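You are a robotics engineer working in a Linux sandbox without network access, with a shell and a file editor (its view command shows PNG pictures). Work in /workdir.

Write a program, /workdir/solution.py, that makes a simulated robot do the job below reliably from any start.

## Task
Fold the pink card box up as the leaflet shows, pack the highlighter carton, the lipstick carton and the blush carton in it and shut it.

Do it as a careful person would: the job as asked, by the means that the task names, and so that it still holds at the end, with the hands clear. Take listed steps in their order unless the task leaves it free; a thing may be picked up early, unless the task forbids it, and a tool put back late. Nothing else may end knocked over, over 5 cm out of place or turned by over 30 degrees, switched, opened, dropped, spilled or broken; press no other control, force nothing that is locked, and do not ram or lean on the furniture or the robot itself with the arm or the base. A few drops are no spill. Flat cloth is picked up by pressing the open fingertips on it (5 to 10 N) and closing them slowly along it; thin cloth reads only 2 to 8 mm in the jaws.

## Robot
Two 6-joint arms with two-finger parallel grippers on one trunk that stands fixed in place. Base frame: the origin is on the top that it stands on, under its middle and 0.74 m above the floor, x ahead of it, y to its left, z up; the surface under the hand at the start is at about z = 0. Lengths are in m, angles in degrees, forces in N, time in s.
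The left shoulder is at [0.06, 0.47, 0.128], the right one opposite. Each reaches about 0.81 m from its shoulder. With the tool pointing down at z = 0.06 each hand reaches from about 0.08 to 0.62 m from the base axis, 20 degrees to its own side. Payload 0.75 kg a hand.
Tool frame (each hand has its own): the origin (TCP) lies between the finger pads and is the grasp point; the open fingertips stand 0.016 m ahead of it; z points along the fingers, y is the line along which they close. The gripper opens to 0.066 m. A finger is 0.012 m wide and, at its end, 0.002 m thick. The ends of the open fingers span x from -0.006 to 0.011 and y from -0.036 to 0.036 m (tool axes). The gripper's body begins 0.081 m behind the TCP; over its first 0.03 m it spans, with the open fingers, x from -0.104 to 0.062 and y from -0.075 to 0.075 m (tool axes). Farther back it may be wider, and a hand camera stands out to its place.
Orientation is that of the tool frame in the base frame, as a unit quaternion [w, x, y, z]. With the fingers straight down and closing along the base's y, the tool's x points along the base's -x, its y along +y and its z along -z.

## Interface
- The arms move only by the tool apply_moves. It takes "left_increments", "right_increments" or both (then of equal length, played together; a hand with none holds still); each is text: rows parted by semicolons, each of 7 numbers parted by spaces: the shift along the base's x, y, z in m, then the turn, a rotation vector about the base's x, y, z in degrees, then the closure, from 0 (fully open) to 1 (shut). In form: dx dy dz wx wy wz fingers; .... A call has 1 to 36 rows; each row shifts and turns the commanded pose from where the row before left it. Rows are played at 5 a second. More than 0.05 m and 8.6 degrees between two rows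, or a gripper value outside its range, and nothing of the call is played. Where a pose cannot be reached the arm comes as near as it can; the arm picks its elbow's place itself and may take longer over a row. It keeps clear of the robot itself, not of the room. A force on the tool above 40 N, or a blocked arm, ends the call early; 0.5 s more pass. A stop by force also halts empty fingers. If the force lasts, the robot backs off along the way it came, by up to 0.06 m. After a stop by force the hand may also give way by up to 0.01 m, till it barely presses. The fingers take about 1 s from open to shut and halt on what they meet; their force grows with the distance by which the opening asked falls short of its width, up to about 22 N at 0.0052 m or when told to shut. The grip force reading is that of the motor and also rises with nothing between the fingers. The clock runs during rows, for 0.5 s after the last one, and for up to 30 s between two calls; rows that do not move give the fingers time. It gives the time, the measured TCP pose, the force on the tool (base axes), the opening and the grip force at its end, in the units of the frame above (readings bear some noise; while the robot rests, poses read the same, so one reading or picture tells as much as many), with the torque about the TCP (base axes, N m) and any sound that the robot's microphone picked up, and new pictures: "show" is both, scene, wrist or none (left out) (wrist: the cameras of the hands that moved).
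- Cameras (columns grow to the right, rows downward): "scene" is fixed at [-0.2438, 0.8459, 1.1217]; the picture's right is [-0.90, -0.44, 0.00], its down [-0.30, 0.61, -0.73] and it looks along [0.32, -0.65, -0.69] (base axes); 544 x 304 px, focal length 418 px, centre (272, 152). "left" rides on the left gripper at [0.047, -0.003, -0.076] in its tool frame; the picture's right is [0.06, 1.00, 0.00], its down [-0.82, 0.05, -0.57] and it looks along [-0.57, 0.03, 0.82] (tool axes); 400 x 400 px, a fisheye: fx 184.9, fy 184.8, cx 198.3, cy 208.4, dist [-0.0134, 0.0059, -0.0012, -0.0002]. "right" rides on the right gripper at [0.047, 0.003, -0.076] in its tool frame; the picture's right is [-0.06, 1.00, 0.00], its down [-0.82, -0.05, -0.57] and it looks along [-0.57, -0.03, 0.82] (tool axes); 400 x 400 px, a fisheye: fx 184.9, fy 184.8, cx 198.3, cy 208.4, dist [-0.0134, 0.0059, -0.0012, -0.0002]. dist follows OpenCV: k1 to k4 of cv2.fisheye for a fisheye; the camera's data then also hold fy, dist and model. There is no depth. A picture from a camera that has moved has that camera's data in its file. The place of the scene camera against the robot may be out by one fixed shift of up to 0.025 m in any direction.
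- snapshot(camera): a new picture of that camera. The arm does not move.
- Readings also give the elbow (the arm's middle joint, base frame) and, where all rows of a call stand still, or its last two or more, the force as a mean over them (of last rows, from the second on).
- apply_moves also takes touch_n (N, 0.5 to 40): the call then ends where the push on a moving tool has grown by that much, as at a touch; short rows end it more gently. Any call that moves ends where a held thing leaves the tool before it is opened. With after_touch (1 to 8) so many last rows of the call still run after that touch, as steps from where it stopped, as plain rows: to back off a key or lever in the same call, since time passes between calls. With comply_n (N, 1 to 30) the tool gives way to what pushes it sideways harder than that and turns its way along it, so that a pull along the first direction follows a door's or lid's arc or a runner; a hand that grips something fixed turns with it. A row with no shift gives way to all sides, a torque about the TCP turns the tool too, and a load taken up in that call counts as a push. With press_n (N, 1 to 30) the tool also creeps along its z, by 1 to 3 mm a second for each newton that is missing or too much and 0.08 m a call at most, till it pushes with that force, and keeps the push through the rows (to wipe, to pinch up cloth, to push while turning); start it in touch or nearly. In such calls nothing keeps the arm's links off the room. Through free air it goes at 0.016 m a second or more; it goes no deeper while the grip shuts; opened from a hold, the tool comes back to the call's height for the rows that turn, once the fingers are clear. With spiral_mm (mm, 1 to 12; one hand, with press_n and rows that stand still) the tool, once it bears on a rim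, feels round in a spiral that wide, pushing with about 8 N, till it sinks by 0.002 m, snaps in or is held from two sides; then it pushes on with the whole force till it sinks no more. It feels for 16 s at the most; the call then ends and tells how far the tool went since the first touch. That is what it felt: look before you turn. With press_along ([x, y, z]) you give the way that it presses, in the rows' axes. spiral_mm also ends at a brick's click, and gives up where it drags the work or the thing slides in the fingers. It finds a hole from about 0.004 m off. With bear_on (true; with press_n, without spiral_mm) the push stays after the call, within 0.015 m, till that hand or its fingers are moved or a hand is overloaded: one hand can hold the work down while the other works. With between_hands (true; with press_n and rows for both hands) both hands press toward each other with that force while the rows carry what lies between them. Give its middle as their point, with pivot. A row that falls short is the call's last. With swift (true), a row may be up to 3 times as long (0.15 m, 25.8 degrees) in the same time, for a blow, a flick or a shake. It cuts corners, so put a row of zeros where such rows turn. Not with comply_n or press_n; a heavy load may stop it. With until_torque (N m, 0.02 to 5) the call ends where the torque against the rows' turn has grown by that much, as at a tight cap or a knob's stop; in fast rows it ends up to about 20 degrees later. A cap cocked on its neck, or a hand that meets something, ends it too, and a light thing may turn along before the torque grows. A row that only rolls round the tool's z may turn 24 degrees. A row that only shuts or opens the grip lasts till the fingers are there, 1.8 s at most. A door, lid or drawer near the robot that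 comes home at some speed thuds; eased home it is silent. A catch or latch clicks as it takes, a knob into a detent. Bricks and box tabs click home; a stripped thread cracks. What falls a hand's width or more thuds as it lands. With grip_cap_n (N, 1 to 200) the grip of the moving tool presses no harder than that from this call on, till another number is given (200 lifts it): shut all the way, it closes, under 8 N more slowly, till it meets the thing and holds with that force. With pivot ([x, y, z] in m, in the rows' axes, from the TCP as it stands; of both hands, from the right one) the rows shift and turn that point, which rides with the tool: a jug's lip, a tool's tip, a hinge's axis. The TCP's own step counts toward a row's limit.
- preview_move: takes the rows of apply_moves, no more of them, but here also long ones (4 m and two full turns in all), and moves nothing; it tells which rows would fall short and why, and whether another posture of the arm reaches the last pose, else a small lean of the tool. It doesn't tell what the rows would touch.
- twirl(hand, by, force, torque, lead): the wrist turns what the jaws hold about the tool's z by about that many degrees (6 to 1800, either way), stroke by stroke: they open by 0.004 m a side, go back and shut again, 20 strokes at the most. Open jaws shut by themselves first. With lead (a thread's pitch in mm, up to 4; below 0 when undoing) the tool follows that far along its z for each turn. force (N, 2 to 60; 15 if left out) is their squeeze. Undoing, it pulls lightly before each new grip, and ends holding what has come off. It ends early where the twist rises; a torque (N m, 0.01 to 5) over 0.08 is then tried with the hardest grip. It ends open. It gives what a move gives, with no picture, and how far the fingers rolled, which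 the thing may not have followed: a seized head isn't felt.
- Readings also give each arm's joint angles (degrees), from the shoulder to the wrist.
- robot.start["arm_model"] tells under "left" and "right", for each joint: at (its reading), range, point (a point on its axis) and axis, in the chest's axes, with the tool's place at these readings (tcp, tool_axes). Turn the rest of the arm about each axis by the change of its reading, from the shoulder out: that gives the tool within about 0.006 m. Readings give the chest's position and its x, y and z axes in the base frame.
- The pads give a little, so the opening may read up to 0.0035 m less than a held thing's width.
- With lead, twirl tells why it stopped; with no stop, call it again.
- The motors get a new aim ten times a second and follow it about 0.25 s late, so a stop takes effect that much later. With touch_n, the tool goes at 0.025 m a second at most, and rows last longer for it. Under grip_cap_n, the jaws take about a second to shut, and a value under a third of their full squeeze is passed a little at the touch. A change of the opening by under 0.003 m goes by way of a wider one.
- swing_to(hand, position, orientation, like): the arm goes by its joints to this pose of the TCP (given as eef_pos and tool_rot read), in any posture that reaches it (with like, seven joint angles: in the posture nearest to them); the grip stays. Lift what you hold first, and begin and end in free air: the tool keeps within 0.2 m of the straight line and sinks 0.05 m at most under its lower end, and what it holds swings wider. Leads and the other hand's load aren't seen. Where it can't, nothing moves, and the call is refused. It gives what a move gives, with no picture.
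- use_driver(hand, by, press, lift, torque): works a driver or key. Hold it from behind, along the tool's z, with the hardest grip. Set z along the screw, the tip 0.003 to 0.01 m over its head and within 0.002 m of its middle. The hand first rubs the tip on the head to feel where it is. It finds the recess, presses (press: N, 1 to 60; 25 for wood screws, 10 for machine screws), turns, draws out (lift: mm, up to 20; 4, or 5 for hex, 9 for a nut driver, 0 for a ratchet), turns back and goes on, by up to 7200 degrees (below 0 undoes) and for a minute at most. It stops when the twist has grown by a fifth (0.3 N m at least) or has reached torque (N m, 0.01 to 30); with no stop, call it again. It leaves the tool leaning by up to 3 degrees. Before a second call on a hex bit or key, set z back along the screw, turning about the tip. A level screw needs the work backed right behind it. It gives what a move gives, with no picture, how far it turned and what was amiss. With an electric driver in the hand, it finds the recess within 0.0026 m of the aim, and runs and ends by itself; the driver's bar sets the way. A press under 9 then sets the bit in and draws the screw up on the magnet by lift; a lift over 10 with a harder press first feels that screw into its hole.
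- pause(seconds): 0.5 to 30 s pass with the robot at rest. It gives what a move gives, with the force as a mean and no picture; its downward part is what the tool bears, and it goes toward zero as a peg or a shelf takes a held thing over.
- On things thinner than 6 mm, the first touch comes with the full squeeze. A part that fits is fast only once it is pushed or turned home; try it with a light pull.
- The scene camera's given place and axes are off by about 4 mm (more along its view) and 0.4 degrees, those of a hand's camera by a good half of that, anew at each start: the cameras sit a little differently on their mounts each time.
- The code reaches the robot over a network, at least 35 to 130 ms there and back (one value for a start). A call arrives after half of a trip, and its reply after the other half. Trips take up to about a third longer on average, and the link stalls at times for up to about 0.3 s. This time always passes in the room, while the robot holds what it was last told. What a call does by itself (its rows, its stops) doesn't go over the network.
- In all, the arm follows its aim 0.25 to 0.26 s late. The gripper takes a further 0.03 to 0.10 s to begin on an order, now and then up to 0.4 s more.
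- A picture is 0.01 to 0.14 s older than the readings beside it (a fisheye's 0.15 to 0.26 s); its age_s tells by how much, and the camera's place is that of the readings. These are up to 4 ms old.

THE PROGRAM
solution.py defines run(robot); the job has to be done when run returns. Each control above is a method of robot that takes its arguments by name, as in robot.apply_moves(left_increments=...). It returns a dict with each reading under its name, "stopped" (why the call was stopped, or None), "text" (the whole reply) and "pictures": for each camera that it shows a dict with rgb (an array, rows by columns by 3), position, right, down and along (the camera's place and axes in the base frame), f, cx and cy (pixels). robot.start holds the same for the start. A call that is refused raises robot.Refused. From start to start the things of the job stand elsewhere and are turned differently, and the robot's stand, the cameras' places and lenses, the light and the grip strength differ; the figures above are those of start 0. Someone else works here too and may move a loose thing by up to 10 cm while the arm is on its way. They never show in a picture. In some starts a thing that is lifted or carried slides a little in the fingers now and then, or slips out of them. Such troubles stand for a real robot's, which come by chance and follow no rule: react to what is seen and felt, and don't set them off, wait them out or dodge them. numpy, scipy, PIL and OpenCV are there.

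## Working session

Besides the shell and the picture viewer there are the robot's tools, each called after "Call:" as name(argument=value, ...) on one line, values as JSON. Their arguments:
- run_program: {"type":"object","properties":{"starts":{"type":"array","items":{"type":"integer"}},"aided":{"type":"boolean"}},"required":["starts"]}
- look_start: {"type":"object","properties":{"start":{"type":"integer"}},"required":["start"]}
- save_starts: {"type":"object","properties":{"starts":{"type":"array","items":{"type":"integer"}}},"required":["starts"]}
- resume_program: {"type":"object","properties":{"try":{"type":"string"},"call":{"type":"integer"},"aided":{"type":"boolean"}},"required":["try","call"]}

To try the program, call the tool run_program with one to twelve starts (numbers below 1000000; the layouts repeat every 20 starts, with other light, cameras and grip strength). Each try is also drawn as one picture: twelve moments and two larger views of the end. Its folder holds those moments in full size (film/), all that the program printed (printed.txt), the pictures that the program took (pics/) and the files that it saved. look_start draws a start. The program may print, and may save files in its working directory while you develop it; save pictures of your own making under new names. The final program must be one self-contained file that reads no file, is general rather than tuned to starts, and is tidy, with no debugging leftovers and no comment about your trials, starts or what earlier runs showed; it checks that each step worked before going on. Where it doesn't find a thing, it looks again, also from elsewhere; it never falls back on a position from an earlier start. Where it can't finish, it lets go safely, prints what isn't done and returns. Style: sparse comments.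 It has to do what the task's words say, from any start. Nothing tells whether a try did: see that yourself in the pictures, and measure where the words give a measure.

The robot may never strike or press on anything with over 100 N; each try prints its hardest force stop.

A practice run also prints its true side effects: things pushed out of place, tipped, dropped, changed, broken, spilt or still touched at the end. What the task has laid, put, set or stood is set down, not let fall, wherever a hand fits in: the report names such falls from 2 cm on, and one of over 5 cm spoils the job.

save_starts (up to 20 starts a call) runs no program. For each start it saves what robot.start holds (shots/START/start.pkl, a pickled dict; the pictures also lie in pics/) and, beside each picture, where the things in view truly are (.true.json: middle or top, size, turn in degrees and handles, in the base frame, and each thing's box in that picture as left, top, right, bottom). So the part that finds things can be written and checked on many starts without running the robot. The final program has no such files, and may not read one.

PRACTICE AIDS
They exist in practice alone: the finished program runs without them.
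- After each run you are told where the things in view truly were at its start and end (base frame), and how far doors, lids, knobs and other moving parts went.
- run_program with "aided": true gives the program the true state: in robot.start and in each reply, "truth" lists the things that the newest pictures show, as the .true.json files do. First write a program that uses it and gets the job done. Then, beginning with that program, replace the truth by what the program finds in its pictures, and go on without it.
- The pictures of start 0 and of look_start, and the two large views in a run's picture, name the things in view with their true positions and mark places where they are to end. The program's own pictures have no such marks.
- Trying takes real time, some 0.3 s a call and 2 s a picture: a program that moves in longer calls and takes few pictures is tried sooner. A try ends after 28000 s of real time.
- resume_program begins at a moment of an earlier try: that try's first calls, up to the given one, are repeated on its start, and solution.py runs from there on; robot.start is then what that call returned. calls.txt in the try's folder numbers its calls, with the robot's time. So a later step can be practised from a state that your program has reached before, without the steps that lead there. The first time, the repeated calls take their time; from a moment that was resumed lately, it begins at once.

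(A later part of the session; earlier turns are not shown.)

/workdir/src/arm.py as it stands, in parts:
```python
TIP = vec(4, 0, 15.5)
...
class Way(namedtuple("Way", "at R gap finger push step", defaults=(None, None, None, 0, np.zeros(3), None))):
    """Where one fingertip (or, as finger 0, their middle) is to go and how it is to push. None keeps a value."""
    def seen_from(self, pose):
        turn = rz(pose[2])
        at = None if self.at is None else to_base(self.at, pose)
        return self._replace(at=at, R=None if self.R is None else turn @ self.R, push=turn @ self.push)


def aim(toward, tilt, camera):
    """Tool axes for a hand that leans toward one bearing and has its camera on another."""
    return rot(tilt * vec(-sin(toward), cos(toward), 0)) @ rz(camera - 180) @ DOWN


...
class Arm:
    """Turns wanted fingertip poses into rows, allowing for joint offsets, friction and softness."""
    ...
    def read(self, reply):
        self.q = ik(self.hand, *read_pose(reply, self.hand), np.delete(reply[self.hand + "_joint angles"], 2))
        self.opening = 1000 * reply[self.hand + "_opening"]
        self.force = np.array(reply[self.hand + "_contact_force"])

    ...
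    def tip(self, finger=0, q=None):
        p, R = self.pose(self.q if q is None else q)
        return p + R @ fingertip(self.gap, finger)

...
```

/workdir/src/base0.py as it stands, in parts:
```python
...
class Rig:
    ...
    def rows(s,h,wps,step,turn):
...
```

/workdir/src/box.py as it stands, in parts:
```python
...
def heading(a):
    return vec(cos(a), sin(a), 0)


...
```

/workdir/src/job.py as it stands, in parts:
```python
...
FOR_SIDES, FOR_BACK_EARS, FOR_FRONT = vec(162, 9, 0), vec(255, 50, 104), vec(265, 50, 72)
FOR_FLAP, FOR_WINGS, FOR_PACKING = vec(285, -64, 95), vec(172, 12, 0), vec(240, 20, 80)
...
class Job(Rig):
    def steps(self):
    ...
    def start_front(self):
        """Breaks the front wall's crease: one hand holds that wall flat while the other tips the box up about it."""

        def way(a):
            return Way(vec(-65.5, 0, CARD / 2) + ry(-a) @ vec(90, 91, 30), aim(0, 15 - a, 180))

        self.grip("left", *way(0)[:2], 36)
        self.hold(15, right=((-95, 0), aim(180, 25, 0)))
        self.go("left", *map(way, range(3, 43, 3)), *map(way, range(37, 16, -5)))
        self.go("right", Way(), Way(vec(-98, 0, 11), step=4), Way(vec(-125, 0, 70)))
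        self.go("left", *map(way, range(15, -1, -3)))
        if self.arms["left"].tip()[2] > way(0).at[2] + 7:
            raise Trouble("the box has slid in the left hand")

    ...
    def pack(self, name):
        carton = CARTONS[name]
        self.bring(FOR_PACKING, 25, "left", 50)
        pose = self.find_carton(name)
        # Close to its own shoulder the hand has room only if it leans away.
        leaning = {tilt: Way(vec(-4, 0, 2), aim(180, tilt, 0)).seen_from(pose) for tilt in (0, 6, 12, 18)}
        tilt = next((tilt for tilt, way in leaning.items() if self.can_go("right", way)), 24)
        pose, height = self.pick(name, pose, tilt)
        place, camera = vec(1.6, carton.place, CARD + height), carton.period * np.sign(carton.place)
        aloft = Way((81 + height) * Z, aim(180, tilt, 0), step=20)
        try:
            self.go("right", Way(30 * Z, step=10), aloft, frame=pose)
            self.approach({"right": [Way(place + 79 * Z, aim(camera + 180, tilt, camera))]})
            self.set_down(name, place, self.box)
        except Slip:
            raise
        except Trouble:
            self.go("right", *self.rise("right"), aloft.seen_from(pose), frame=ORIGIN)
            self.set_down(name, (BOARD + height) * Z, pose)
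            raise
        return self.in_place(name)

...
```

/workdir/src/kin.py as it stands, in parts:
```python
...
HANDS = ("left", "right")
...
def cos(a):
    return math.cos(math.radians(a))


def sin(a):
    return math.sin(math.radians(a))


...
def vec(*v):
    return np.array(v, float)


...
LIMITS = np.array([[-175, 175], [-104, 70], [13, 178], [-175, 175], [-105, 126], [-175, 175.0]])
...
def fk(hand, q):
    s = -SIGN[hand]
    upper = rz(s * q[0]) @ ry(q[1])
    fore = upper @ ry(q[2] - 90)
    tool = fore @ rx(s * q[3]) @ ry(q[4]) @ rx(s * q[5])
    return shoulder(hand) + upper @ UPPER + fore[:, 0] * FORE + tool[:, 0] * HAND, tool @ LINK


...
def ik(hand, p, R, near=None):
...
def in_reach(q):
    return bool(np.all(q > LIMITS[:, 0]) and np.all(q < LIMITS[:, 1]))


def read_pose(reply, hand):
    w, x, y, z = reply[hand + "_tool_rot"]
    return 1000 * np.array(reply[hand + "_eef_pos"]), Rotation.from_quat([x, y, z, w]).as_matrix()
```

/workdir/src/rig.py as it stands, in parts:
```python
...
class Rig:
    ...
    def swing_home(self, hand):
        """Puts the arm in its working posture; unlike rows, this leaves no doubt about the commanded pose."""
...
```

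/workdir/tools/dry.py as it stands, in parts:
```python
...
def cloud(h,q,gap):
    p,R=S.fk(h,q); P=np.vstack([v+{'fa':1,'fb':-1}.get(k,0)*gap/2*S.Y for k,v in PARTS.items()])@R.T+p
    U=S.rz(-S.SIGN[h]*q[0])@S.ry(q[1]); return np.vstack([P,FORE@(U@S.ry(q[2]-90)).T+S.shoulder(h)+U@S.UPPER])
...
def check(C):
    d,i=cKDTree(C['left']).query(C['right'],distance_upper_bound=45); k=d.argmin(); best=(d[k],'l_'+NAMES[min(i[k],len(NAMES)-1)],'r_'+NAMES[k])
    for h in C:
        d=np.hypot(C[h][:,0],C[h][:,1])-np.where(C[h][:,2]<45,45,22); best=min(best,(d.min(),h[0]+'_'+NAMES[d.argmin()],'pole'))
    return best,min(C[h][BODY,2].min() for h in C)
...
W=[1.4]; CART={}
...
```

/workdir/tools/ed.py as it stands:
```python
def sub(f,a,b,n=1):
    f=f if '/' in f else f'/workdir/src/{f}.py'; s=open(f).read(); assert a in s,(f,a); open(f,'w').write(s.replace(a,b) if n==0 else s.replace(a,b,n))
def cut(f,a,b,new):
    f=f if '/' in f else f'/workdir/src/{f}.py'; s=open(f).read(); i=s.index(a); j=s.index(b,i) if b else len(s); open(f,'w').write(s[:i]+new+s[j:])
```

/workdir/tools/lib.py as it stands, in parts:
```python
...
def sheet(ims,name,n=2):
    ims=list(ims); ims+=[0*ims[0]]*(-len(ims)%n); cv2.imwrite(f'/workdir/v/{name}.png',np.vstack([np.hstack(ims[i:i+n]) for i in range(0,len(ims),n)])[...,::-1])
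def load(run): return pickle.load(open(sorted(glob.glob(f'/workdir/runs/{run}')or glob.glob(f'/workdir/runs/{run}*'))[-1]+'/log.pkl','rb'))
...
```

View /workdir/runs/053_start542/film.png

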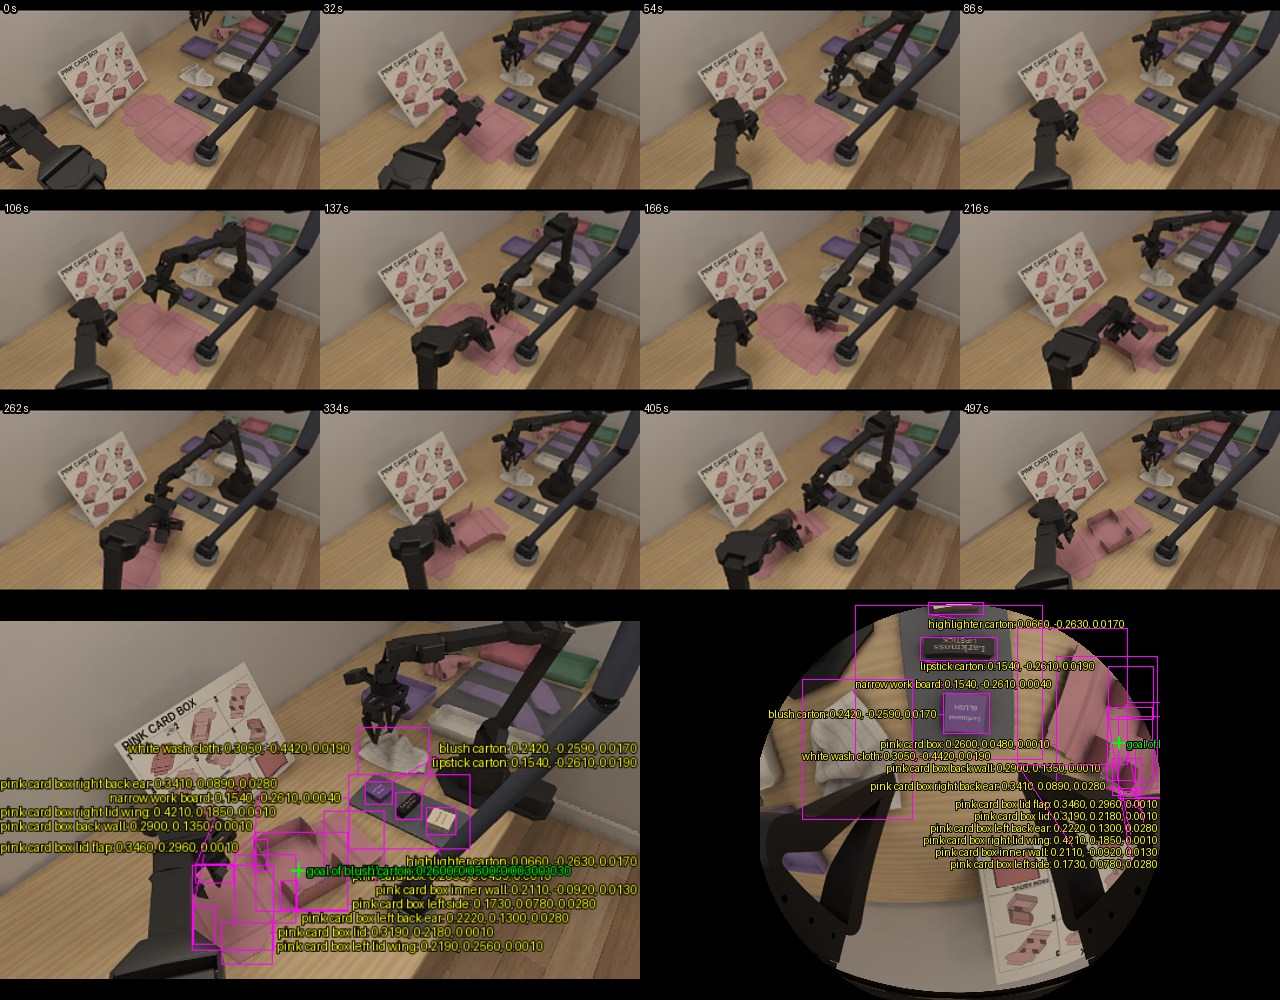

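```bash
cd /workdir && ls runs/053_start542/pics/*.png | tail -22; ls runs/053_start542/film; cat tools/dry.py; cat tools/lib.py; cat tools/endsheet.py
```

```text
runs/053_start542/pics/029_right.png
runs/053_start542/pics/031_right.png
runs/053_start542/pics/034_left.png
runs/053_start542/pics/034_right.png
runs/053_start542/pics/043_right.png
runs/053_start542/pics/046_left.png
runs/053_start542/pics/072_right.png
runs/053_start542/pics/075_right.png
runs/053_start542/pics/099_left.png
runs/053_start542/pics/101_left.png
runs/053_start542/pics/112_left.png
runs/053_start542/pics/114_right.png
runs/053_start542/pics/131_left.png
runs/053_start542/pics/133_left.png
runs/053_start542/pics/139_right.png
runs/053_start542/pics/141_left.png
runs/053_start542/pics/157_right.png
runs/053_start542/pics/159_left.png
runs/053_start542/pics/173_right.png
runs/053_start542/pics/175_left.png
runs/053_start542/pics/182_right.png
runs/053_start542/pics/190_right.png
00_0s.png
01_32s.png
02_54s.png
03_86s.png
04_106s.png
05_137s.png
06_166s.png
07_216s.png
08_262s.png
09_334s.png
10_405s.png
11_497s.png
import sys,pickle,json,numpy as np
sys.path.insert(0,'/workdir')
import solution as S
from scipy.spatial.transform import Rotation as Rot
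from scipy.spatial import cKDTree
def hexa(c,n=8):
    c=np.array(c,float).reshape(2,2,2,3); N=[int(np.abs(np.diff(c,axis=k)).max()/n)+2 for k in range(3)]
    g=np.stack(np.meshgrid(*[np.linspace(0,1,k) for k in N],indexing='ij'),-1).reshape(-1,3); g=g[((g==0)|(g==1)).any(1)]
    return sum(c[i,j,k]*(np.abs(1-np.array([i,j,k])-g)).prod(1)[:,None] for i in(0,1) for j in(0,1) for k in(0,1))
def bx(x,y,z): return hexa([(a,b,c) for a in x for b in y for c in z])
def fing(s):
    L=((15.5,(-1,9),(0,2)),(-49,(-24,28),(4.5,24.5)),(-77,(-18,18),(4.5,30)))
    return np.vstack([hexa([(x,s*y,z) for z,xs,ys in L[i:i+2] for x in xs for y in ys],5) for i in(0,1)])
PARTS=dict(rail=bx((-20,20),(-75,75),(-101,-77)),fish=bx((15,62),(-10,10),(-93,-73)),d405=bx((-122,-20),(-22,22),(-142,-95)),wrist=bx((-28,28),(-35,35),(-225,-101)),fa=fing(1),fb=fing(-1))
FORE=bx((0,300),(-30,30),(-22,22)); NAMES=sum([[k]*len(v) for k,v in PARTS.items()],[])+['fore']*len(FORE)
def cloud(h,q,gap):
    p,R=S.fk(h,q); P=np.vstack([v+{'fa':1,'fb':-1}.get(k,0)*gap/2*S.Y for k,v in PARTS.items()])@R.T+p
    U=S.rz(-S.SIGN[h]*q[0])@S.ry(q[1]); return np.vstack([P,FORE@(U@S.ry(q[2]-90)).T+S.shoulder(h)+U@S.UPPER])
BODY=np.array([n not in('fa','fb') for n in NAMES])
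def check(C):
    d,i=cKDTree(C['left']).query(C['right'],distance_upper_bound=45); k=d.argmin(); best=(d[k],'l_'+NAMES[min(i[k],len(NAMES)-1)],'r_'+NAMES[k])
    for h in C:
        d=np.hypot(C[h][:,0],C[h][:,1])-np.where(C[h][:,2]<45,45,22); best=min(best,(d.min(),h[0]+'_'+NAMES[d.argmin()],'pole'))
    return best,min(C[h][BODY,2].min() for h in C)
ROWS={h:[] for h in S.HANDS}; _row=S.Arm.row
def row(s,q,gap,push,point): ROWS[s.hand].append((q,gap,s.errors[:6])); return _row(s,q,gap,push,point)
S.Arm.row=row
class Fake:
    class Refused(Exception): pass
    def __init__(s,i):
        if ':' in i:
            run,n=i.split(':'); import glob; L=pickle.load(open(sorted(glob.glob(f'/workdir/runs/{run}*'))[-1]+'/log.pkl','rb')); s.start=[e for e in L if e['n']==int(n)][-1]
        else:
            s.start=pickle.load(open(f'/workdir/shots/{i}/start.pkl','rb')); s.start['truth']=json.load(open(f'/workdir/shots/{i}/pics/000_scene.true.json'))['things']
        s.r=dict(s.start); s.r['pictures']={}; s.off={h:np.zeros(6) for h in S.HANDS}
    def apply_moves(s,**k):
        s.r=dict(s.r); rows={h:ROWS[h][:] for h in S.HANDS if ROWS[h]}
        for h in rows:
            ROWS[h].clear()
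            for r in k[h+'_increments'].split(';'): v=np.array(r.split(),float); assert S.norm(v[:3])<0.05 and S.norm(v[3:6])<8.6,v
        C={h:cloud(h,S.ik(h,*S.read_pose(s.r,h))+s.off[h],1000*s.r[h+'_opening']) for h in S.HANDS}
        best=(999,); low=999; n=len(list(rows.values())[0])
        for i in range(n):
            for h in rows: q,g,off=rows[h][i]; C[h]=cloud(h,q+off,g)
            b,l=check(C); best=min(best,b); low=min(low,l)
        t=''
        for h in rows:
            q=np.array([r[0] for r in rows[h]]); p,R=S.fk(h,q[-1]); s.r[h+'_opening']=max(rows[h][-1][1],W[0] if h=='right' else 1.4)/1000; s.r[h+'_contact_force']=-S.D.job.arms[h].push+(0,0,3*(S.D.job.arms[h].tip(q=q[-1])[2]<3.5))
            s.r[h+'_eef_pos']=p/1000; s.r[h+'_tool_rot']=Rot.from_matrix(R).as_quat(scalar_first=True); s.r[h+'_joint angles']=np.insert(q[-1],2,0)
            t+=' '.join('%d'%v for v in q[-1])+'; '
            if q[:,4].min()<18: t+='Q5 %d '%q[:,4].min()
            if len(q)>1 and np.abs(np.diff(q,axis=0)).max()>15: t+='JUMP %d '%np.abs(np.diff(q,axis=0)).max()
        if best[0]<25: t+='NEAR %d %s %s '%best
        if low<40: t+='low %d'%low
        s.r['heard']='click, click'*(k.get('grip_cap_n')==6); s.r['text']=t; s.r['time']+=n/5+.6
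        return s.r
    def swing_to(s,hand,position,orientation,like): s.r=dict(s.r); ROWS[hand].clear(); s.r[hand+'_joint angles']=like; s.r[hand+'_eef_pos']=position; s.r[hand+'_tool_rot']=orientation; return s.r
    def snapshot(s,camera): return dict(s.r,text='taken')
    def preview_move(s,**k): return dict(text='ok')
    def pause(s,seconds): return s.r
W=[1.4]; CART={}
class Shot:
    def __init__(s,arm,r): s.arm=arm; W[0]=1.4
def setup(i):
    Q=np.load('/workdir/v/truepose.npy')[i]
    for t in json.load(open(f'/workdir/shots/{i}/pics/000_scene.true.json'))['things']+json.load(open(f'/workdir/shots/{i}/pics/000_right.true.json'))['things']:
        if t['name'].endswith('carton'): CART[round(t['size'][0]*1000)]=S.vec(1000*t['centre'][0],1000*t['centre'][1],t['yaw'])
    S.Shot=Shot; S.find_blank=lambda *a:(np.r_[Q,0,0,0],1); S.calibrate=lambda *a:(Q,[0]); S.find_box=lambda s,p,a,u:(p,{**a,**u},1); S.outline_share=S.lettering=lambda *a:1
    def meas(s,c,p): W[0]=c.width-1; return 1,S.vec(*p)
    S.spot_carton=lambda s,c,a:(1,CART.get(c.length,S.vec(150,-280,0)).copy()); S.measure_carton=meas
if __name__=='__main__':
    import os,io,contextlib,re; os.chdir('/tmp'); setup(int(re.sub(r'.*start|:.*','',sys.argv[1]))%20); b=io.StringIO()
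    try:
        with contextlib.redirect_stdout(b): S.run(Fake(sys.argv[1]))
    finally:
        for l in b.getvalue().split('\n'):
            if l and (len(sys.argv)>2 or re.search('Q5|JUMP|NEAR|low|Error|NOT DONE|While|reach|not |^t=',l)): print(re.sub(r' e\[.*?\] F\[.*?\]','',l))
import pickle,glob,time,sys,json
exec(compile(''.join(open(f'/workdir/src/{f}.py').read() for f in('kin','arm','box','see')),'lib','exec'))
np.set_printoptions(precision=2,suppress=True,linewidth=200)
def tangles(T): return {k.replace('lid flap','flap').replace('lid wing','wing'):t['now'] for k,t in T.items() if 'now' in t}
def draw(shot,pose,angles,z=2,edges=True):
    im=cv2.resize(np.uint8(np.clip((shot.rgb-4)*210/shot.level,0,255)),None,fx=z,fy=z,interpolation=cv2.INTER_CUBIC)
    c=shot.camera(); P=lambda u:np.int32(16*(np.clip(u,-400,800)*z+(z-1)/2))
    for p in faces(c[0],pose,angles): cv2.polylines(im,[P(shot.project(p))],True,(0,0,255),1,cv2.LINE_AA,4)
    if edges:
        for u in match_edges(shot,pose,angles,2)[1]: cv2.circle(im,tuple(map(int,P(u))),20,(0,255,0),-1,cv2.LINE_AA,4)
    return im
def sheet(ims,name,n=2):
    ims=list(ims); ims+=[0*ims[0]]*(-len(ims)%n); cv2.imwrite(f'/workdir/v/{name}.png',np.vstack([np.hstack(ims[i:i+n]) for i in range(0,len(ims),n)])[...,::-1])
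def load(run): return pickle.load(open(sorted(glob.glob(f'/workdir/runs/{run}')or glob.glob(f'/workdir/runs/{run}*'))[-1]+'/log.pkl','rb'))
def shot_of(e,errors=None):
    h=list(e['pictures'])[0]; a=Arm(h,e); a.errors=e['state']['arms'][h]['errors'] if errors is None else errors; return Shot(a,e)
import sys, glob, re
from PIL import Image, ImageDraw
run=sys.argv[1]
ds=sorted(glob.glob(f'runs/{run}_start*'))
for kind,suffix in (('packed','right'),('shut','left')):
    W=Image.new('RGB',(1600,400*((len(ds)+3)//4)))
    for i,d in enumerate(ds):
        f=sorted(glob.glob(d+f'/pics/*_{suffix}.png'))[-1]
        im=Image.open(f).convert('RGB')
        im=im.crop((80,80,320,320)).resize((400,400),Image.LANCZOS)
        ImageDraw.Draw(im).text((4,4),d.split('_')[-1],fill=(255,255,0))
        W.paste(im,(400*(i%4),400*(i//4)))
    W.save(f'v/{run}_{kind}.png')
```

```bash
cd /workdir && cat > /tmp/a.py <<'E'
from lib import *
for box in ((265,50,72),(260,48,71),(258,50,72),(265,57,72),(265,50,68),(265,50,76),(260,55,69)):
    box=vec(*box)
    for z in (103,73,15,3):
        w=Way(vec(-95,0,z),aim(180,25,0)).seen_from(box)
        q=ik('right',w.at-w.R@TIP,w.R); print(box,z,w.at,q,in_reach(q))
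E
./py /tmp/a.py 2>&1 || ./py < /tmp/a.py; cat py; sed -n 125,200p runs/053_start542/calls.txt | tr '\n' ';'
```

```text
[265.  50.  72.] 103 [235.64 -40.35 103.  ] [ 66.68   7.04 106.97   3.41  41.13 172.61] True
[265.  50.  72.] 73 [235.64 -40.35  73.  ] [ 66.68   9.59 109.87   3.85  35.7  172.05] True
[265.  50.  72.] 15 [235.64 -40.35  15.  ] [ 66.68  15.87 113.9    5.24  25.41 170.45] True
[265.  50.  72.] 3 [235.64 -40.35   3.  ] [ 66.68  17.38 114.47   5.67  23.34 169.97] True
[260.  48.  71.] 103 [229.07 -41.82 103.  ] [ 67.79   6.35 107.9    2.07  40.8  175.53] False
[260.  48.  71.] 73 [229.07 -41.82  73.  ] [ 67.79   8.93 110.8    2.34  35.33 175.18] False
[260.  48.  71.] 15 [229.07 -41.82  15.  ] [ 67.79  15.28 114.85   3.21  24.94 174.18] True
[260.  48.  71.] 3 [229.07 -41.82   3.  ] [ 67.79  16.81 115.42   3.49  22.85 173.88] True
[258.  50.  72.] 103 [228.64 -40.35 103.  ] [ 67.69   6.58 107.6    2.78  40.92 173.99] True
[258.  50.  72.] 73 [228.64 -40.35  73.  ] [ 67.69   9.14 110.5    3.14  35.46 173.53] True
[258.  50.  72.] 15 [228.64 -40.35  15.  ] [ 67.69  15.47 114.54   4.3   25.11 172.2 ] True
[258.  50.  72.] 3 [228.64 -40.35   3.  ] [ 67.69  16.99 115.11   4.66  23.02 171.8 ] True
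[265.  57.  72.] 103 [235.64 -33.35 103.  ] [ 67.1    8.15 105.47   3.12  41.51 173.22] True
[265.  57.  72.] 73 [235.64 -33.35  73.  ] [ 67.1   10.65 108.35   3.51  36.12 172.73] True
[265.  57.  72.] 15 [235.64 -33.35  15.  ] [ 67.1   16.83 112.36   4.72  25.97 171.31] True
[265.  57.  72.] 3 [235.64 -33.35   3.  ] [ 67.1   18.31 112.93   5.1   23.92 170.9 ] True
[265.  50.  68.] 103 [229.41 -38.08 103.  ] [  68.73    6.95  107.09   -0.47   40.96 -178.98] False
[265.  50.  68.] 73 [229.41 -38.08  73.  ] [  68.73    9.5   109.99   -0.53   35.51 -178.9 ] False
[265.  50.  68.] 15 [229.41 -38.08  15.  ] [  68.73   15.8   114.02   -0.73   25.18 -178.68] False
[265.  50.  68.] 3 [229.41 -38.08   3.  ] [  68.73   17.31  114.59   -0.79   23.1  -178.61] False
[265.  50.  76.] 103 [242.02 -42.18 103.  ] [ 64.66   7.37 106.53   7.17  41.76 164.34] True
[265.  50.  76.] 73 [242.02 -42.18  73.  ] [ 64.66   9.91 109.42   8.05  36.37 163.2 ] True
[265.  50.  76.] 15 [242.02 -42.18  15.  ] [ 64.66  16.16 113.44  10.83  26.24 159.96] True
[265.  50.  76.] 3 [242.02 -42.18   3.  ] [ 64.66  17.66 114.01  11.69  24.2  159.01] True
[260.  55.  69.] 103 [225.96 -33.69 103.  ] [  69.22    7.44  106.43   -0.14   41.13 -179.69] False
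[260.  55.  69.] 73 [225.96 -33.69  73.  ] [  69.22    9.97  109.32   -0.16   35.7  -179.67] False
[260.  55.  69.] 15 [225.96 -33.69  15.  ] [  69.22   16.22  113.35   -0.22   25.44 -179.61] False
[260.  55.  69.] 3 [225.96 -33.69   3.  ] [  69.22   17.71  113.92   -0.23   23.37 -179.59] False
#!/bin/bash
PYTHONPATH=/workdir/tools:$PYTHONPATH exec python3 "$@"
125 397.7 s apply_moves;126 401.2 s apply_moves;127 405.4 s apply_moves;128 407.8 s apply_moves;129 408.7 s apply_moves;130 413.2 s apply_moves;131 415.5 s apply_moves;132 421.1 s apply_moves;133 422.0 s swing_to;134 424.2 s apply_moves;135 428.2 s apply_moves;136 429.1 s swing_to;137 432.7 s apply_moves;138 435.9 s apply_moves;139 439.4 s apply_moves;140 442.8 s apply_moves;141 444.2 s apply_moves;142 445.1 s apply_moves;143 447.3 s apply_moves;144 451.7 s apply_moves;145 455.3 s apply_moves;146 458.5 s apply_moves;147 462.0 s apply_moves;148 465.7 s apply_moves;149 467.1 s apply_moves;150 467.9 s apply_moves;151 470.4 s apply_moves;152 474.8 s apply_moves;153 478.4 s apply_moves;154 481.6 s apply_moves;155 485.1 s apply_moves;156 488.5 s apply_moves;157 489.9 s apply_moves;158 490.7 s apply_moves;159 492.9 s apply_moves;160 497.3 s apply_moves;
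```

```bash
cd /workdir && cat > /tmp/a.py <<'E'
from lib import *
from PIL import Image
d='runs/053_start542/'
sheet([np.array(Image.open(d+'pics/'+n+'.png').convert('RGB')) for n in ('112_left','114_right','131_left','133_left','139_right','141_left','157_right','159_left')],'a',4)
E
./py /tmp/a.py; cat runs/053_start542/pics/133_left.json | head -c 900; for f in runs/053_start542/pics/1[0-9][0-9]_*.json; do echo $f $(grep -o '"time": [0-9.]*' $f); done; ./mk 0-5
```

```text
{"position": [0.1511, 0.0717, 0.1727], "right": [0.9375, 0.3479, -0.0007], "down": [0.2856, -0.7682, 0.5729], "along": [0.1989, -0.5374, -0.8196], "f": 184.9, "cx": 198.3, "cy": 208.4, "fy": 184.8, "dist": [-0.0134, 0.0059, -0.0012, -0.0002], "model": "fisheye", "age_s": 0.179}runs/053_start542/pics/101_left.json
runs/053_start542/pics/112_left.json
runs/053_start542/pics/114_right.json
runs/053_start542/pics/131_left.json
runs/053_start542/pics/133_left.json
runs/053_start542/pics/139_right.json
runs/053_start542/pics/141_left.json
runs/053_start542/pics/157_right.json
runs/053_start542/pics/159_left.json
runs/053_start542/pics/173_right.json
runs/053_start542/pics/175_left.json
runs/053_start542/pics/182_right.json
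runs/053_start542/pics/190_right.json
steps 0 6
```

View /workdir/v/a.png

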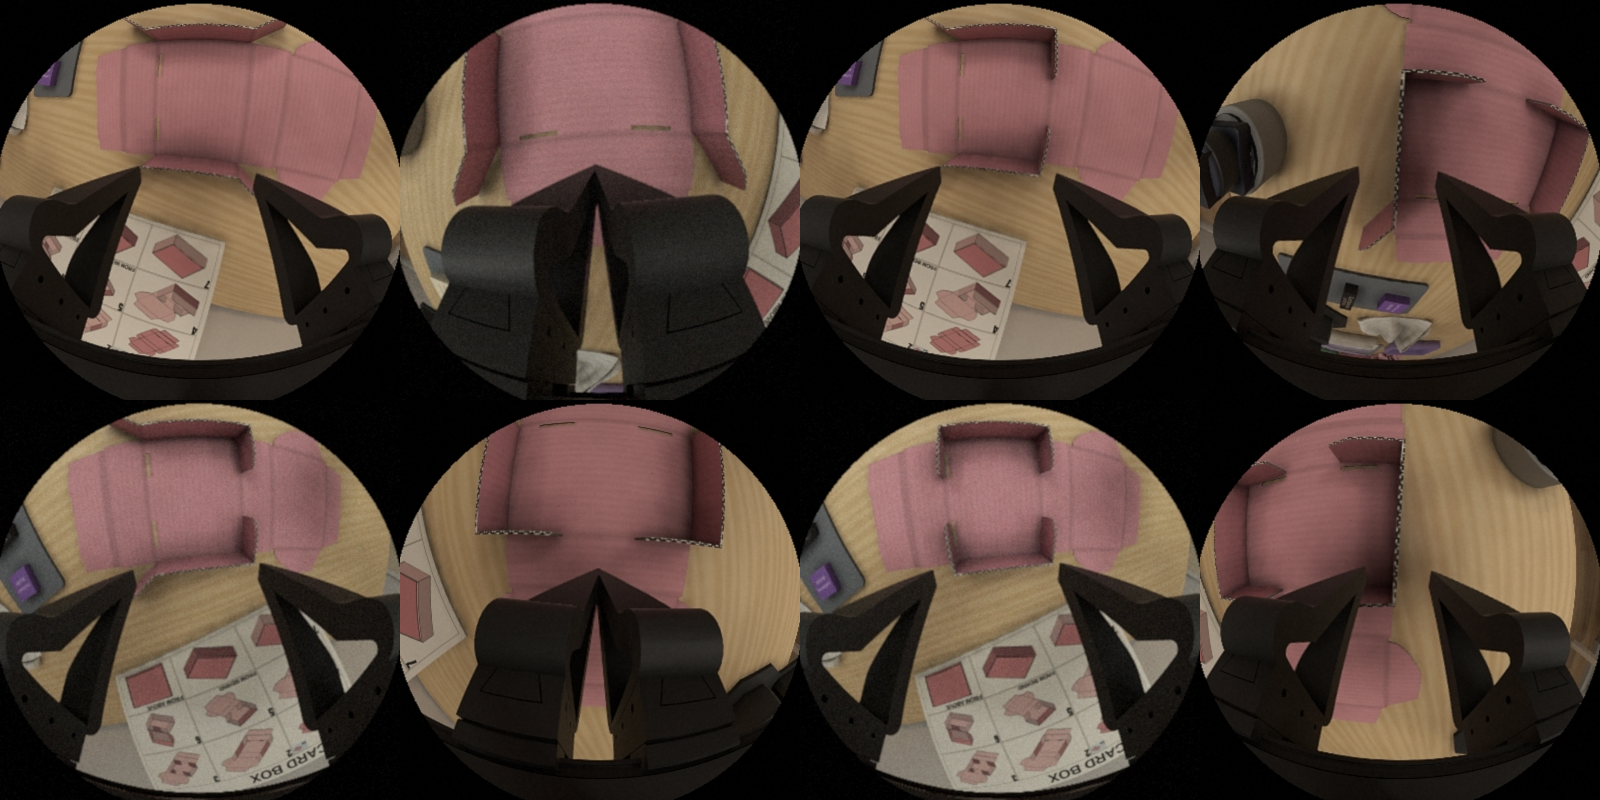

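Call:
run_program(starts=[542], aided=true)

```text
start 542: the program ran to its end; ended at 471 s after 156 calls; force stops 0; side effects: none; picture: runs/054_start542/film.png
truly, at the start (base frame, m): pink card box middle [0.192, -0.033, 0.001], turned -98.0 degrees; highlighter carton middle [0.066, -0.263, 0.017], turned -83.0 degrees; pink card box inside top [0.194, -0.034, 0.003], turned -98.0 degrees; lipstick carton middle [0.154, -0.261, 0.019], turned -94.0 degrees; blush carton middle [0.242, -0.259, 0.017], turned -97.0 degrees; white wash cloth middle [0.305, -0.442, 0.019], its own corners [[0.378, -0.394, 0.003], [0.371, -0.505, 0.003], [0.236, -0.401, 0.003], [0.378, -0.367, 0.013]], 36% lying open; narrow work board middle [0.154, -0.261, 0.004], turned -89.0 degrees; pink card box right lid wing middle [0.358, -0.165, 0.001], turned to 0.0 degrees (shut 90.0, open 0.0); pink card box right back ear middle [0.266, -0.162, 0.001], turned to 0.0 degrees (shut 90.0, open 0.0); white tray middle [0.125, -0.662, 0.018], turned -90.0 degrees; pink card box right side middle [0.176, -0.15, 0.001], turned to -0.0 degrees (shut 90.0, open 0.0); lilac tray middle [0.44, -0.705, 0.018], turned -90.0 degrees
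truly, at the end (base frame, m): pink card box middle [0.267, 0.049, 0.001], turned -18.0 degrees; highlighter carton middle [0.066, -0.263, 0.017], turned -83.0 degrees; pink card box inside top [0.268, 0.05, 0.003], turned -18.0 degrees; lipstick carton middle [0.154, -0.261, 0.019], turned -94.0 degrees; blush carton middle [0.242, -0.259, 0.017], turned -97.0 degrees; pink card box left lid wing middle [0.221, 0.256, 0.001], turned to 0.2 degrees (shut 90.0, open 0.0); pink card box lid middle [0.322, 0.22, 0.001], turned to -0.1 degrees (shut 90.0, open 0.0); pink card box lid flap middle [0.348, 0.299, 0.001], turned to 0.0 degrees (shut 90.0, open 0.0); narrow work board middle [0.154, -0.261, 0.004], turned -89.0 degrees; pink card box left back ear middle [0.227, 0.13, 0.027], turned to 86.1 degrees (shut 90.0, open 0.0); white wash cloth middle [0.305, -0.442, 0.019], its own corners [[0.378, -0.394, 0.003], [0.371, -0.505, 0.003], [0.236, -0.401, 0.003], [0.378, -0.367, 0.013]], 36% lying open; pink card box back wall middle [0.295, 0.136, 0.001], turned to 0.1 degrees (shut 90.0, open 0.0); pink card box right back ear middle [0.347, 0.091, 0.028], turned to 85.9 degrees (shut 90.0, open 0.0); pink card box right lid wing middle [0.425, 0.19, 0.001], turned to 0.3 degrees (shut 90.0, open 0.0); pink card box left side middle [0.18, 0.077, 0.028], turned to 90.2 degrees (shut 90.0, open 0.0); pink card box right front ear middle [0.307, -0.03, 0.028], turned to 89.6 degrees (shut 90.0, open 0.0)
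truly, parts that move: pink card box right lid wing turns from 90 (shut) to 0 (open) degrees: 0 at the start, 0 to 0.4 on the way, 0.3 at the end; pink card box right back ear turns from 90 (shut) to 0 (open) degrees: 0 at the start, -80.4 to 160.7 on the way, 85.9 at the end; pink card box right side turns from 90 (shut) to 0 (open) degrees: -0 at the start, -0 to 163.5 on the way, 89.6 at the end; pink card box right front ear turns from 90 (shut) to 0 (open) degrees: -0 at the start, -79.8 to 163.2 on the way, 89.6 at the end; pink card box back wall turns from 90 (shut) to 0 (open) degrees: -0 at the start, -1.3 to 0.6 on the way, 0.1 at the end; pink card box lid turns from 90 (shut) to 0 (open) degrees: -0 at the start, -0.1 to 0.2 on the way, -0.1 at the end; pink card box lid flap turns from 90 (shut) to 0 (open) degrees: 0 at the start, 0 to 0 on the way, 0 at the end; pink card box front wall turns from 90 (shut) to 0 (open) degrees: -0 at the start, -0.1 to 90.5 on the way, 89.5 at the end
```

```bash
cd /workdir && grep -v '^$' runs/054_start542/printed.txt | sed -n '/== 4/,$p' | cut -c1-250
```

```text
== 4 turning in the front ears t=303
#101 grip |l[1 91 84] e[1.2 0.4 1.8] F[7 0 -1]  
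  outline_share 0.85
#102 grip |l[0 91 32] e[0.5 -0.1 -0.2] F[0 0 2] o1.4  pink(257 50 1 103/0)
#103 carry |l[0 90 32] e[0.3 -1.1 0.5] F[-6 -4 -2] o1.4  pink(267 49 2 72/0)
#104 carry |l[1 90 32] e[1. -1.4 0.2] F[-5 -3 -2]  
#105 park |l[216 76 171] e[-0.8 0.5 1.2] F[-1 -5 2]  
#106 shoot |r[-29 -53 174] e[-0.2 -1. 1. ] F[-9 2 -3]  
  find_box [266.6  49.7  72.2] err [0.9 0.3 0.3] share 0.98 rs=88(88) rbe=88(86) rfe=-40(-40) ls=89(90) lbe=88(86) lfe=-40(-40)
#107 park |r[-316 -98 169] e[-0.6 -0.6 -1.1] F[4 -2 1]  
#108 hold |l[91 1 74] e[-1. 1.1 0.6] F[0 -1 2]  
  outline_share 0.93
#109 hold |l[91.9 1.5 4.8] e[-0.1 1.5 1.8] F[2 2 18]  
#110 grip |r[-99 121 88] e[0.1 -0.1 2.7] F[-6 -1 -1]  
#111 grip |r[-99 122 34] e[0.2 0.6 -0.6] F[1 0 3] o1.4  
#112 ear |r[-86 49 36] e[0.2 -0.9 0.6] F[-10 -1 0] o1.4  lfe=60
#113 ear |r[-17 77 35] e[0.2 -4.7 0.2] F[-9 -1 -3] o1.4  lfe=162
#114 ear |r[-66 42 93] e[0.5 -2.4 -2.3] F[1 0 -4]  lfe=86
#115 grip |r[-100 -126 87] e[-1.2 -4.7 2.1] F[-5 1 -1]  
#116 grip |r[-99 -124 35] e[-0.2 -2.5 0.1] F[0 0 3] o1.4  
#117 ear |r[-86 -51 36] e[0.7 -0.8 1.1] F[-10 0 1] o1.4  rfe=61 rs=90
#118 ear |r[-17 -79 37] e[-0.5 2.5 2.1] F[-16 4 0] o1.4  pink(266 48 2 72/1) rfe=163
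#119 ear |r[-66 -45 92] e[1.4 -0.4 -3.4] F[1 -1 -3]  pink(266 48 1 72/0) rfe=87
#120 park |l[218 76 171] e[0.7 -1. 1.2] F[-2 -4 1] |r[-316 -93 173] e[0.4 0.9 2.7] F[5 -3 1]  
#121 shoot |r[-27 -50 176] e[2.2 2. 2.4] F[-9 2 -3]  
  find_box [266.6  48.5  72.1] err [-0.1  0.1  0.2] share 0.97 rs=88(89) rbe=88(86) rfe=91(87) ls=89(90) lbe=88(86) lfe=91(86)
#122 park |r[-316 -94 169] e[0. 0.1 -0.7] F[4 -2 1]  
== -> True
== 5 rolling over and locking the front wall t=393
#123 grip |l[37 91 79] e[-0. -0. -0.2] F[4 4 0]  
  outline_share 0.96
#124 grip |l[26 93 29] e[1.6 2.4 -2.1] F[0 0 2] o1.4  
#125 hold |r[-95 1 73] e[0.4 0.6 -0.5] F[-1 0 3]  
#126 hold |r[-96.1 0.9 5.7] e[-1.1 0.9 2.7] F[-4 -1 16]  
#127 start_front |l[14 93 55] e[1.7 2. -0.8] F[-2 -1 2] o1.4  pink(264 46 21 72/17) fw=17 ls=91
#128 start_front |r[-126 -1 70] e[-0.9 -0.5 0.1] F[7 0 -2]  pink(265 44 20 72/17)
#129 start_front |l[25 92 30] e[0.6 0.7 -1. ] F[-6 -4 -1] o1.4  pink(266 47 2 72/0) fw=16
#130 front |l[26 92 30] e[1.4 0.9 -1.6] F[-1 -1 10] o1.4  pink(266 47 1 71/0)
#131 raise_front |r[-186 -21 19] e[0.2 1.4 0.8] F[-5 1 2]  
#132 raise_front |r[-180 -22 13] e[0.4 -0.1 -0.1] F[-4 1 1]  
#133 raise_front |r[-154 -28 49] e[-1.8 -5.6 -0.1] F[-5 -2 -3]  pink(267 50 1 73/0) iw=7 wt=8 fw=29
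#134 raise_front |r[-115 -27 82] e[0.4 -4.9 1.4] F[-8 0 0]  iw=12 wt=13 fw=51 lfe=88
#135 raise_front |r[-68 -24 92] e[0. -1.8 0.7] F[-8 1 -1]  iw=6 wt=7 fw=83 rfe=89 lfe=89 rs=88
#136 roll_front |r[-59 -23 86] e[1.7 -1.4 2.1] F[-7 1 2]  fw=90
#137 roll_front |r[-35 -25 79] e[1. -2.9 2.9] F[-8 1 1]  pink(270 52 1 74/0) iw=13 wt=36
#138 roll_front |r[-23 -24 57] e[1. -2.4 3.1] F[-7 1 2]  wt=79
#139 roll_front |r[-24 -24 43] e[1. -1.9 1.8] F[2 -1 4]  wt=99 iw=11 rs=90
#140 roll_front |r[-28 -22 34] e[1.4 0.3 0.9] F[3 -1 5]  pink(267 48 1 72/0) iw=23
#141 roll_front |r[-36 -22 23] e[1.2 -0.4 -0.1] F[8 -1 3]  iw=46
#142 lock_front |r[-35 -22 14] e[3.4 -0.4 4.7] F[-8 1 2]  iw=50
#143 lock_front |r[-59 -25 15] e[3.2 -3.1 6.3] F[6 -1 4] o7.3  pink(268 50 1 73/0) iw=109 wt=72
#144 lock_front |r[-59 -25 15] e[3.2 -2.7 6. ] F[9 -1 4] o7.0  
#145 lock_front |r[-59 -25 15] e[3.1 -2.6 6.9] F[-4 0 14] o7.0  
#146 lock_front |r[-59 -25 15] e[3.1 -2.6 6.6] F[1 0 18] o7.3  iw=104 wt=76
#147 lock_front |r[-60 -25 14] e[2.9 -2.7 6. ] F[1 0 20] o7.3  iw=97 wt=83
#148 lock_front |r[-60 -25 14] e[2.9 -2.6 5.7] F[5 -1 25] o7.3 ['heard: click, click'] 
#149 lock_front |r[-61 -23 15] e[1. -1.3 4. ] F[-7 0 -4] o7.0  pink(267 49 2 72/1)
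#150 lock_front |r[-60 -24 17] e[2.8 -1.7 5.8] F[-4 1 -2]  iw=96
#151 let_go |r[-59 -23 17] e[3.2 -1.3 6. ] F[-1 0 -1]  pink(267 49 2 72/0)
#152 park |r[-316 -95 169] e[-1. -0.8 -0.8] F[4 -2 1]  
#153 let_go |l[25 90 31] e[0.2 -1.4 0.2] F[0 0 -4]  
#154 park |l[218 77 168] e[-0. -0.1 -2.3] F[-1 -3 -2]  
#155 shoot |r[-27 -52 174] e[2.2 0.5 0.7] F[-9 2 -3]  
  find_box [267.1  49.2  72.1] err [ 0.4 -0.1  0.3] share 0.97 rs=88(90) rbe=88(86) rfe=91(90) ls=89(90) lbe=88(86) lfe=91(90) fw=89(90) wt=63(84) iw=96(96)
#156 park |r[-315 -97 170] e[-0.8 -2.5 -0.2] F[5 -2 2]  
== -> True
ALL DONE
t=471 real 801
```

```bash
cd /workdir && cat > tools/margins.py <<'E'
import sys,pickle,itertools,numpy as np
exec(compile(''.join(open(f'/workdir/src/{f}.py').read() for f in('kin','arm','box','see','rig','job')),'all','exec'))
np.set_printoptions(precision=0,suppress=True,linewidth=200)
from scipy.spatial import cKDTree
import types; S=types.SimpleNamespace(**globals())
src=open('/workdir/tools/dry.py').read(); exec(src[src.index('def hexa'):src.index('ROWS=')])
ROWS={h:[] for h in HANDS}; _row=Arm.row
def row(s,q,gap,push,point): ROWS[s.hand].append((q,gap)); return _row(s,q,gap,push,point)
Arm.row=row
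REC={}; W=[1.4]; CUR=[None]; NEAR={}; CLEAR='c' in sys.argv[1:]
class Fake:
    class Refused(Exception): pass
    def __init__(s):
        s.start=pickle.load(open('/workdir/shots/0/start.pkl','rb')); s.r=dict(s.start); s.r['pictures']={}
    def apply_moves(s,**k):
        f=sys._getframe(1); tags=[]
        while f.f_code.co_name!='<module>':
            if f.f_code.co_name not in('play','go','approach','call','<lambda>'): tags.append(f.f_code.co_name)
            f=f.f_back
        tag='<'.join(tags[:2])
        s.r=dict(s.r); rows={h:ROWS[h][:] for h in HANDS if ROWS[h]}
        if CLEAR:
            C={h:cloud(h,ik(h,*read_pose(s.r,h)),1000*s.r[h+'_opening']) for h in HANDS}
            n=len(list(rows.values())[0])
            for i in range(n-1,-1,-3):
                for h in rows: C[h]=cloud(h,*rows[h][i])
                b,l=check(C); NEAR[tag]=min(NEAR.get(tag,(999,)),(round(b[0]) if b[0]<900 else 900,*b[1:],round(l),tuple(CUR[0])))
        for h in rows:
            ROWS[h].clear()
            q=np.array([r[0] for r in rows[h]]); p,R=fk(h,q[-1]); s.r[h+'_opening']=max(rows[h][-1][1],W[0] if h=='right' else 1.4)/1000
            s.r[h+'_contact_force']=-job.arms[h].push+(0,0,9*(job.arms[h].tip(q=q[-1])[2]<3.5))
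            s.r[h+'_eef_pos']=p/1000; s.r[h+'_tool_rot']=Rotation.from_matrix(R).as_quat(scalar_first=True); s.r[h+'_joint angles']=np.insert(q[-1],2,0)
            m=np.minimum(q-LIMITS[:,0],LIMITS[:,1]-q); m[:,4]=np.minimum(m[:,4],q[:,4]); m=m.min(0)
            for j in range(6): REC[tag,h,j]=min(REC.get((tag,h,j),(999,)),(round(m[j],1),tuple(CUR[0])))
        s.r['heard']='click, click'*(k.get('grip_cap_n')==6); s.r['text']=''
        return s.r
    def swing_to(s,hand,position,orientation,like): s.r=dict(s.r); ROWS[hand].clear(); s.r[hand+'_joint angles']=like; s.r[hand+'_eef_pos']=position; s.r[hand+'_tool_rot']=orientation; return s.r
    def preview_move(s,**k): return dict(text='ok')
class Shot:
    def __init__(s,arm,r): s.arm=arm; W[0]=1.4
find_box=lambda s,p,a,u:(p,{**a,**u},1); outline_share=lettering=lambda *a:1
def measure_carton(s,c,p,*a): W[0]=c.width-1; return 1,vec(*p)
spot_carton=lambda s,c,a:(1,vec(170,-270,90))
ST={1:(FOR_SIDES,5),2:(FOR_SIDES,9),3:(FOR_BACK_EARS,8),4:(FOR_FRONT,8),5:(FOR_FRONT,8),6:(FOR_FLAP,6),7:(FOR_WINGS,7),8:(FOR_WINGS,7),9:(FOR_PACKING,8),10:(FOR_PACKING,25),11:(FOR_PACKING,25),12:(FOR_PACKING,25),13:(FOR_PACKING,12)}
only=[int(a) for a in sys.argv[1:] if a.isdigit()]
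angles={}
for i,(st,sl) in ST.items():
    REC.clear(); NEAR.clear(); fails=[]
    offs=[vec(0,0,0)]+[0.99*sl*vec(cos(a),sin(a),y) for a in range(0,360,90 if CLEAR else 45) for y in(-.5,.5)]
    for k,off in enumerate(offs if not only or i in only else offs[:1]):
        job=Job(Fake()); CUR[0]=[round(v) for v in off]
        for h in HANDS: job.swing_home(h)
        job.box,job.angles=st+off,dict(angles); name,f=job.steps()[i]
        try: f()
        except Trouble as t: fails.append((CUR[0],str(t)))
        if k==0: after=dict(job.angles)
    angles=after
    if only and i not in only: continue
    print('==',i,name,fails)
    for (tag,h,j),v in REC.items():
        if v[0]<12: print('   ',tag,h,'q%d'%(j+1),v)
    for tag,v in NEAR.items():
        if v[0]<20: print('    near',tag,v)
E
time ./py tools/margins.py | sed 's/np.float64//g'
```

```text
Traceback (most recent call last):
  File "/workdir/tools/margins.py", line 51, in <module>
    job=Job(Fake()); CUR[0]=[round(v) for v in off]
  File "all", line 648, in __init__
  File "all", line 180, in __init__
  File "all", line 184, in sync
  File "all", line 190, in read
  File "all", line 112, in ik
TypeError: only length-1 arrays can be converted to Python scalars

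real	0m1.119s
user	0m0.799s
sys	0m0.103s
```

```bash
cd /workdir && ./py - <<'E'
from ed import *
sub('tools/margins.py',"exec(src[src.index('def hexa'):src.index('ROWS=')])","NS=dict(S=S,np=np,cKDTree=cKDTree); exec(src[src.index('def hexa'):src.index('ROWS=')],NS); cloud,check=NS['cloud'],NS['check']")
E
time ./py tools/margins.py | sed 's/np.float64//g'
```

```text
== 1 raising the right side []
== 2 raising the left side []
== 3 turning in the back ears []
    ear<ears left q6 ((1.1), (8, 0, -4))
== 4 turning in the front ears []
    ear<ears right q6 ((7.2), (8, 0, 4))
== 5 rolling over and locking the front wall [([8, 0, -4], 'the right hand cannot reach [237. -38. 103.]'), ([6, 6, -4], 'the right hand cannot reach [235. -33. 103.]'), ([0, 8, -4], 'the right hand cannot reach [229. -30. 103.]'), ([-6, 6, -4], 'the right hand cannot reach [224. -33. 103.]'), ([-8, 0, -4], 'the right hand cannot reach [222. -38. 103.]'), ([-6, -6, -4], 'the right hand cannot reach [224. -44. 103.]'), ([0, -8, -4], 'the right hand cannot reach [229. -46. 103.]'), ([6, -6, -4], 'the right hand cannot reach [235. -44. 103.]')]
    hold<start_front right q6 ((2.4), (0, 0, 0))
    start_front<front right q6 ((4.0), (0, 0, 0))
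    raise_front<front right q6 ((10.9), (0, 0, 0))
== 6 folding the lid's flap []
== 7 folding the left wing []
== 8 folding the right wing []
== 9 raising the back wall []
== 10 packing the lipstick carton []
== 11 packing the highlighter carton []
== 12 packing the blush carton []
== 13 shutting the lid []
    park<shut right q6 ((5.6), (-8, 8, -6))
real	0m18.606s
user	0m18.006s
sys	0m0.186s
```

```bash
cd /workdir && ./py tools/margins.py 5 c | sed 's/np.float64//g' | cut -c1-200; ./py - <<'E'
from ed import *
sub('src/job.py',"right=((-95, 0), aim(180, 25, 0))","right=((-95, 0), aim(180, 25, 20))")
E
./py tools/margins.py 5 | sed 's/np.float64//g'; time ./py tools/margins.py c | sed 's/np.float64//g'
```

```text
== 5 rolling over and locking the front wall [([8, 0, -4], 'the right hand cannot reach [237. -38. 103.]'), ([0, 8, -4], 'the right hand cannot reach [229. -30. 103.]'), ([-8, 0, -4], 'the right hand 
    hold<start_front right q6 ((2.4), (0, 0, 0))
    start_front<front right q6 ((4.0), (0, 0, 0))
    raise_front<front right q6 ((10.9), (0, 0, 0))
== 5 rolling over and locking the front wall []
    hold<start_front right q6 ((11.9), (-8, 0, -4))
    start_front<front right q6 ((11.9), (-8, 0, -4))
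== 1 raising the right side []
    near fold<side (17, 'l_fish', 'r_rail', 70, (-5, 0, -2))
== 2 raising the left side []
    near fold<side (17, 'l_rail', 'r_fish', 70, (-9, 0, -4))
== 3 turning in the back ears []
    ear<ears left q6 ((1.1), (8, 0, -4))
== 4 turning in the front ears []
    ear<ears right q6 ((7.2), (8, 0, 4))
== 5 rolling over and locking the front wall []
    hold<start_front right q6 ((11.9), (-8, 0, -4))
    start_front<front right q6 ((11.9), (-8, 0, -4))
== 6 folding the lid's flap []
    near pry<flap (18, 'l_rail', 'r_fish', 58, (-6, 0, -3))
== 7 folding the left wing []
== 8 folding the right wing []
== 9 raising the back wall []
== 10 packing the lipstick carton []
== 11 packing the highlighter carton []
== 12 packing the blush carton []
== 13 shutting the lid []
    park<shut right q6 ((5.7), (-12, 0, -6))
    near tuck_lid<shut (13, 'l_fa', 'r_rail', 74, (-12, 0, -6))
    near park<shut (14, 'l_fa', 'r_rail', 74, (-12, 0, -6))
real	0m28.714s
user	0m28.529s
sys	0m0.131s
```

```bash
cd /workdir && cat > /tmp/a.py <<'E'
from lib import *
for hand,e,st in (('left',1,vec(255,50,104)),('right',-1,vec(265,50,72))):
  for off in ((0,0,0),(8,0,-4),(8,0,4)):
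    for s in (1,-1):
        o=[]
        for a in (-50,-40,60,168):
            b=90-e*(90+s*a); w=Way(vec(62.8*e,91*s,35)+47*heading(b),aim(0,0,b)).seen_from(st+off)
            o.append(ik(hand,w.at-w.R@TIP,w.R)[5])
        print(hand,off,s,np.round(o))
E
./py /tmp/a.py; grep -h 'find_box' runs/04[0-8]_start*/printed.txt 2>/dev/null | grep -o '[rl][bf]e=-[0-9]*' | sed 's/.*=//' | sort -n | uniq -c
```

```text
left (0, 0, 0) 1 [  56.   45.  -65. -169.]
left (0, 0, 0) -1 [-80. -70.  39. 147.]
left (8, 0, -4) 1 [  50.   39.  -71. -174.]
left (8, 0, -4) -1 [-85. -75.  34. 142.]
left (8, 0, 4) 1 [  59.   49.  -61. -166.]
left (8, 0, 4) -1 [-77. -66.  43. 150.]
right (0, 0, 0) 1 [  61.   50.  -58. -163.]
right (0, 0, 0) -1 [-69. -58.  49. 156.]
right (8, 0, -4) 1 [  64.   54.  -54. -160.]
right (8, 0, -4) -1 [-65. -55.  53. 159.]
right (8, 0, 4) 1 [  55.   45.  -63. -168.]
right (8, 0, 4) -1 [-74. -63.  44. 151.]
     34 -43
    352 -40
     32 -37
      4 -34
     18 -31
     35 -28
```

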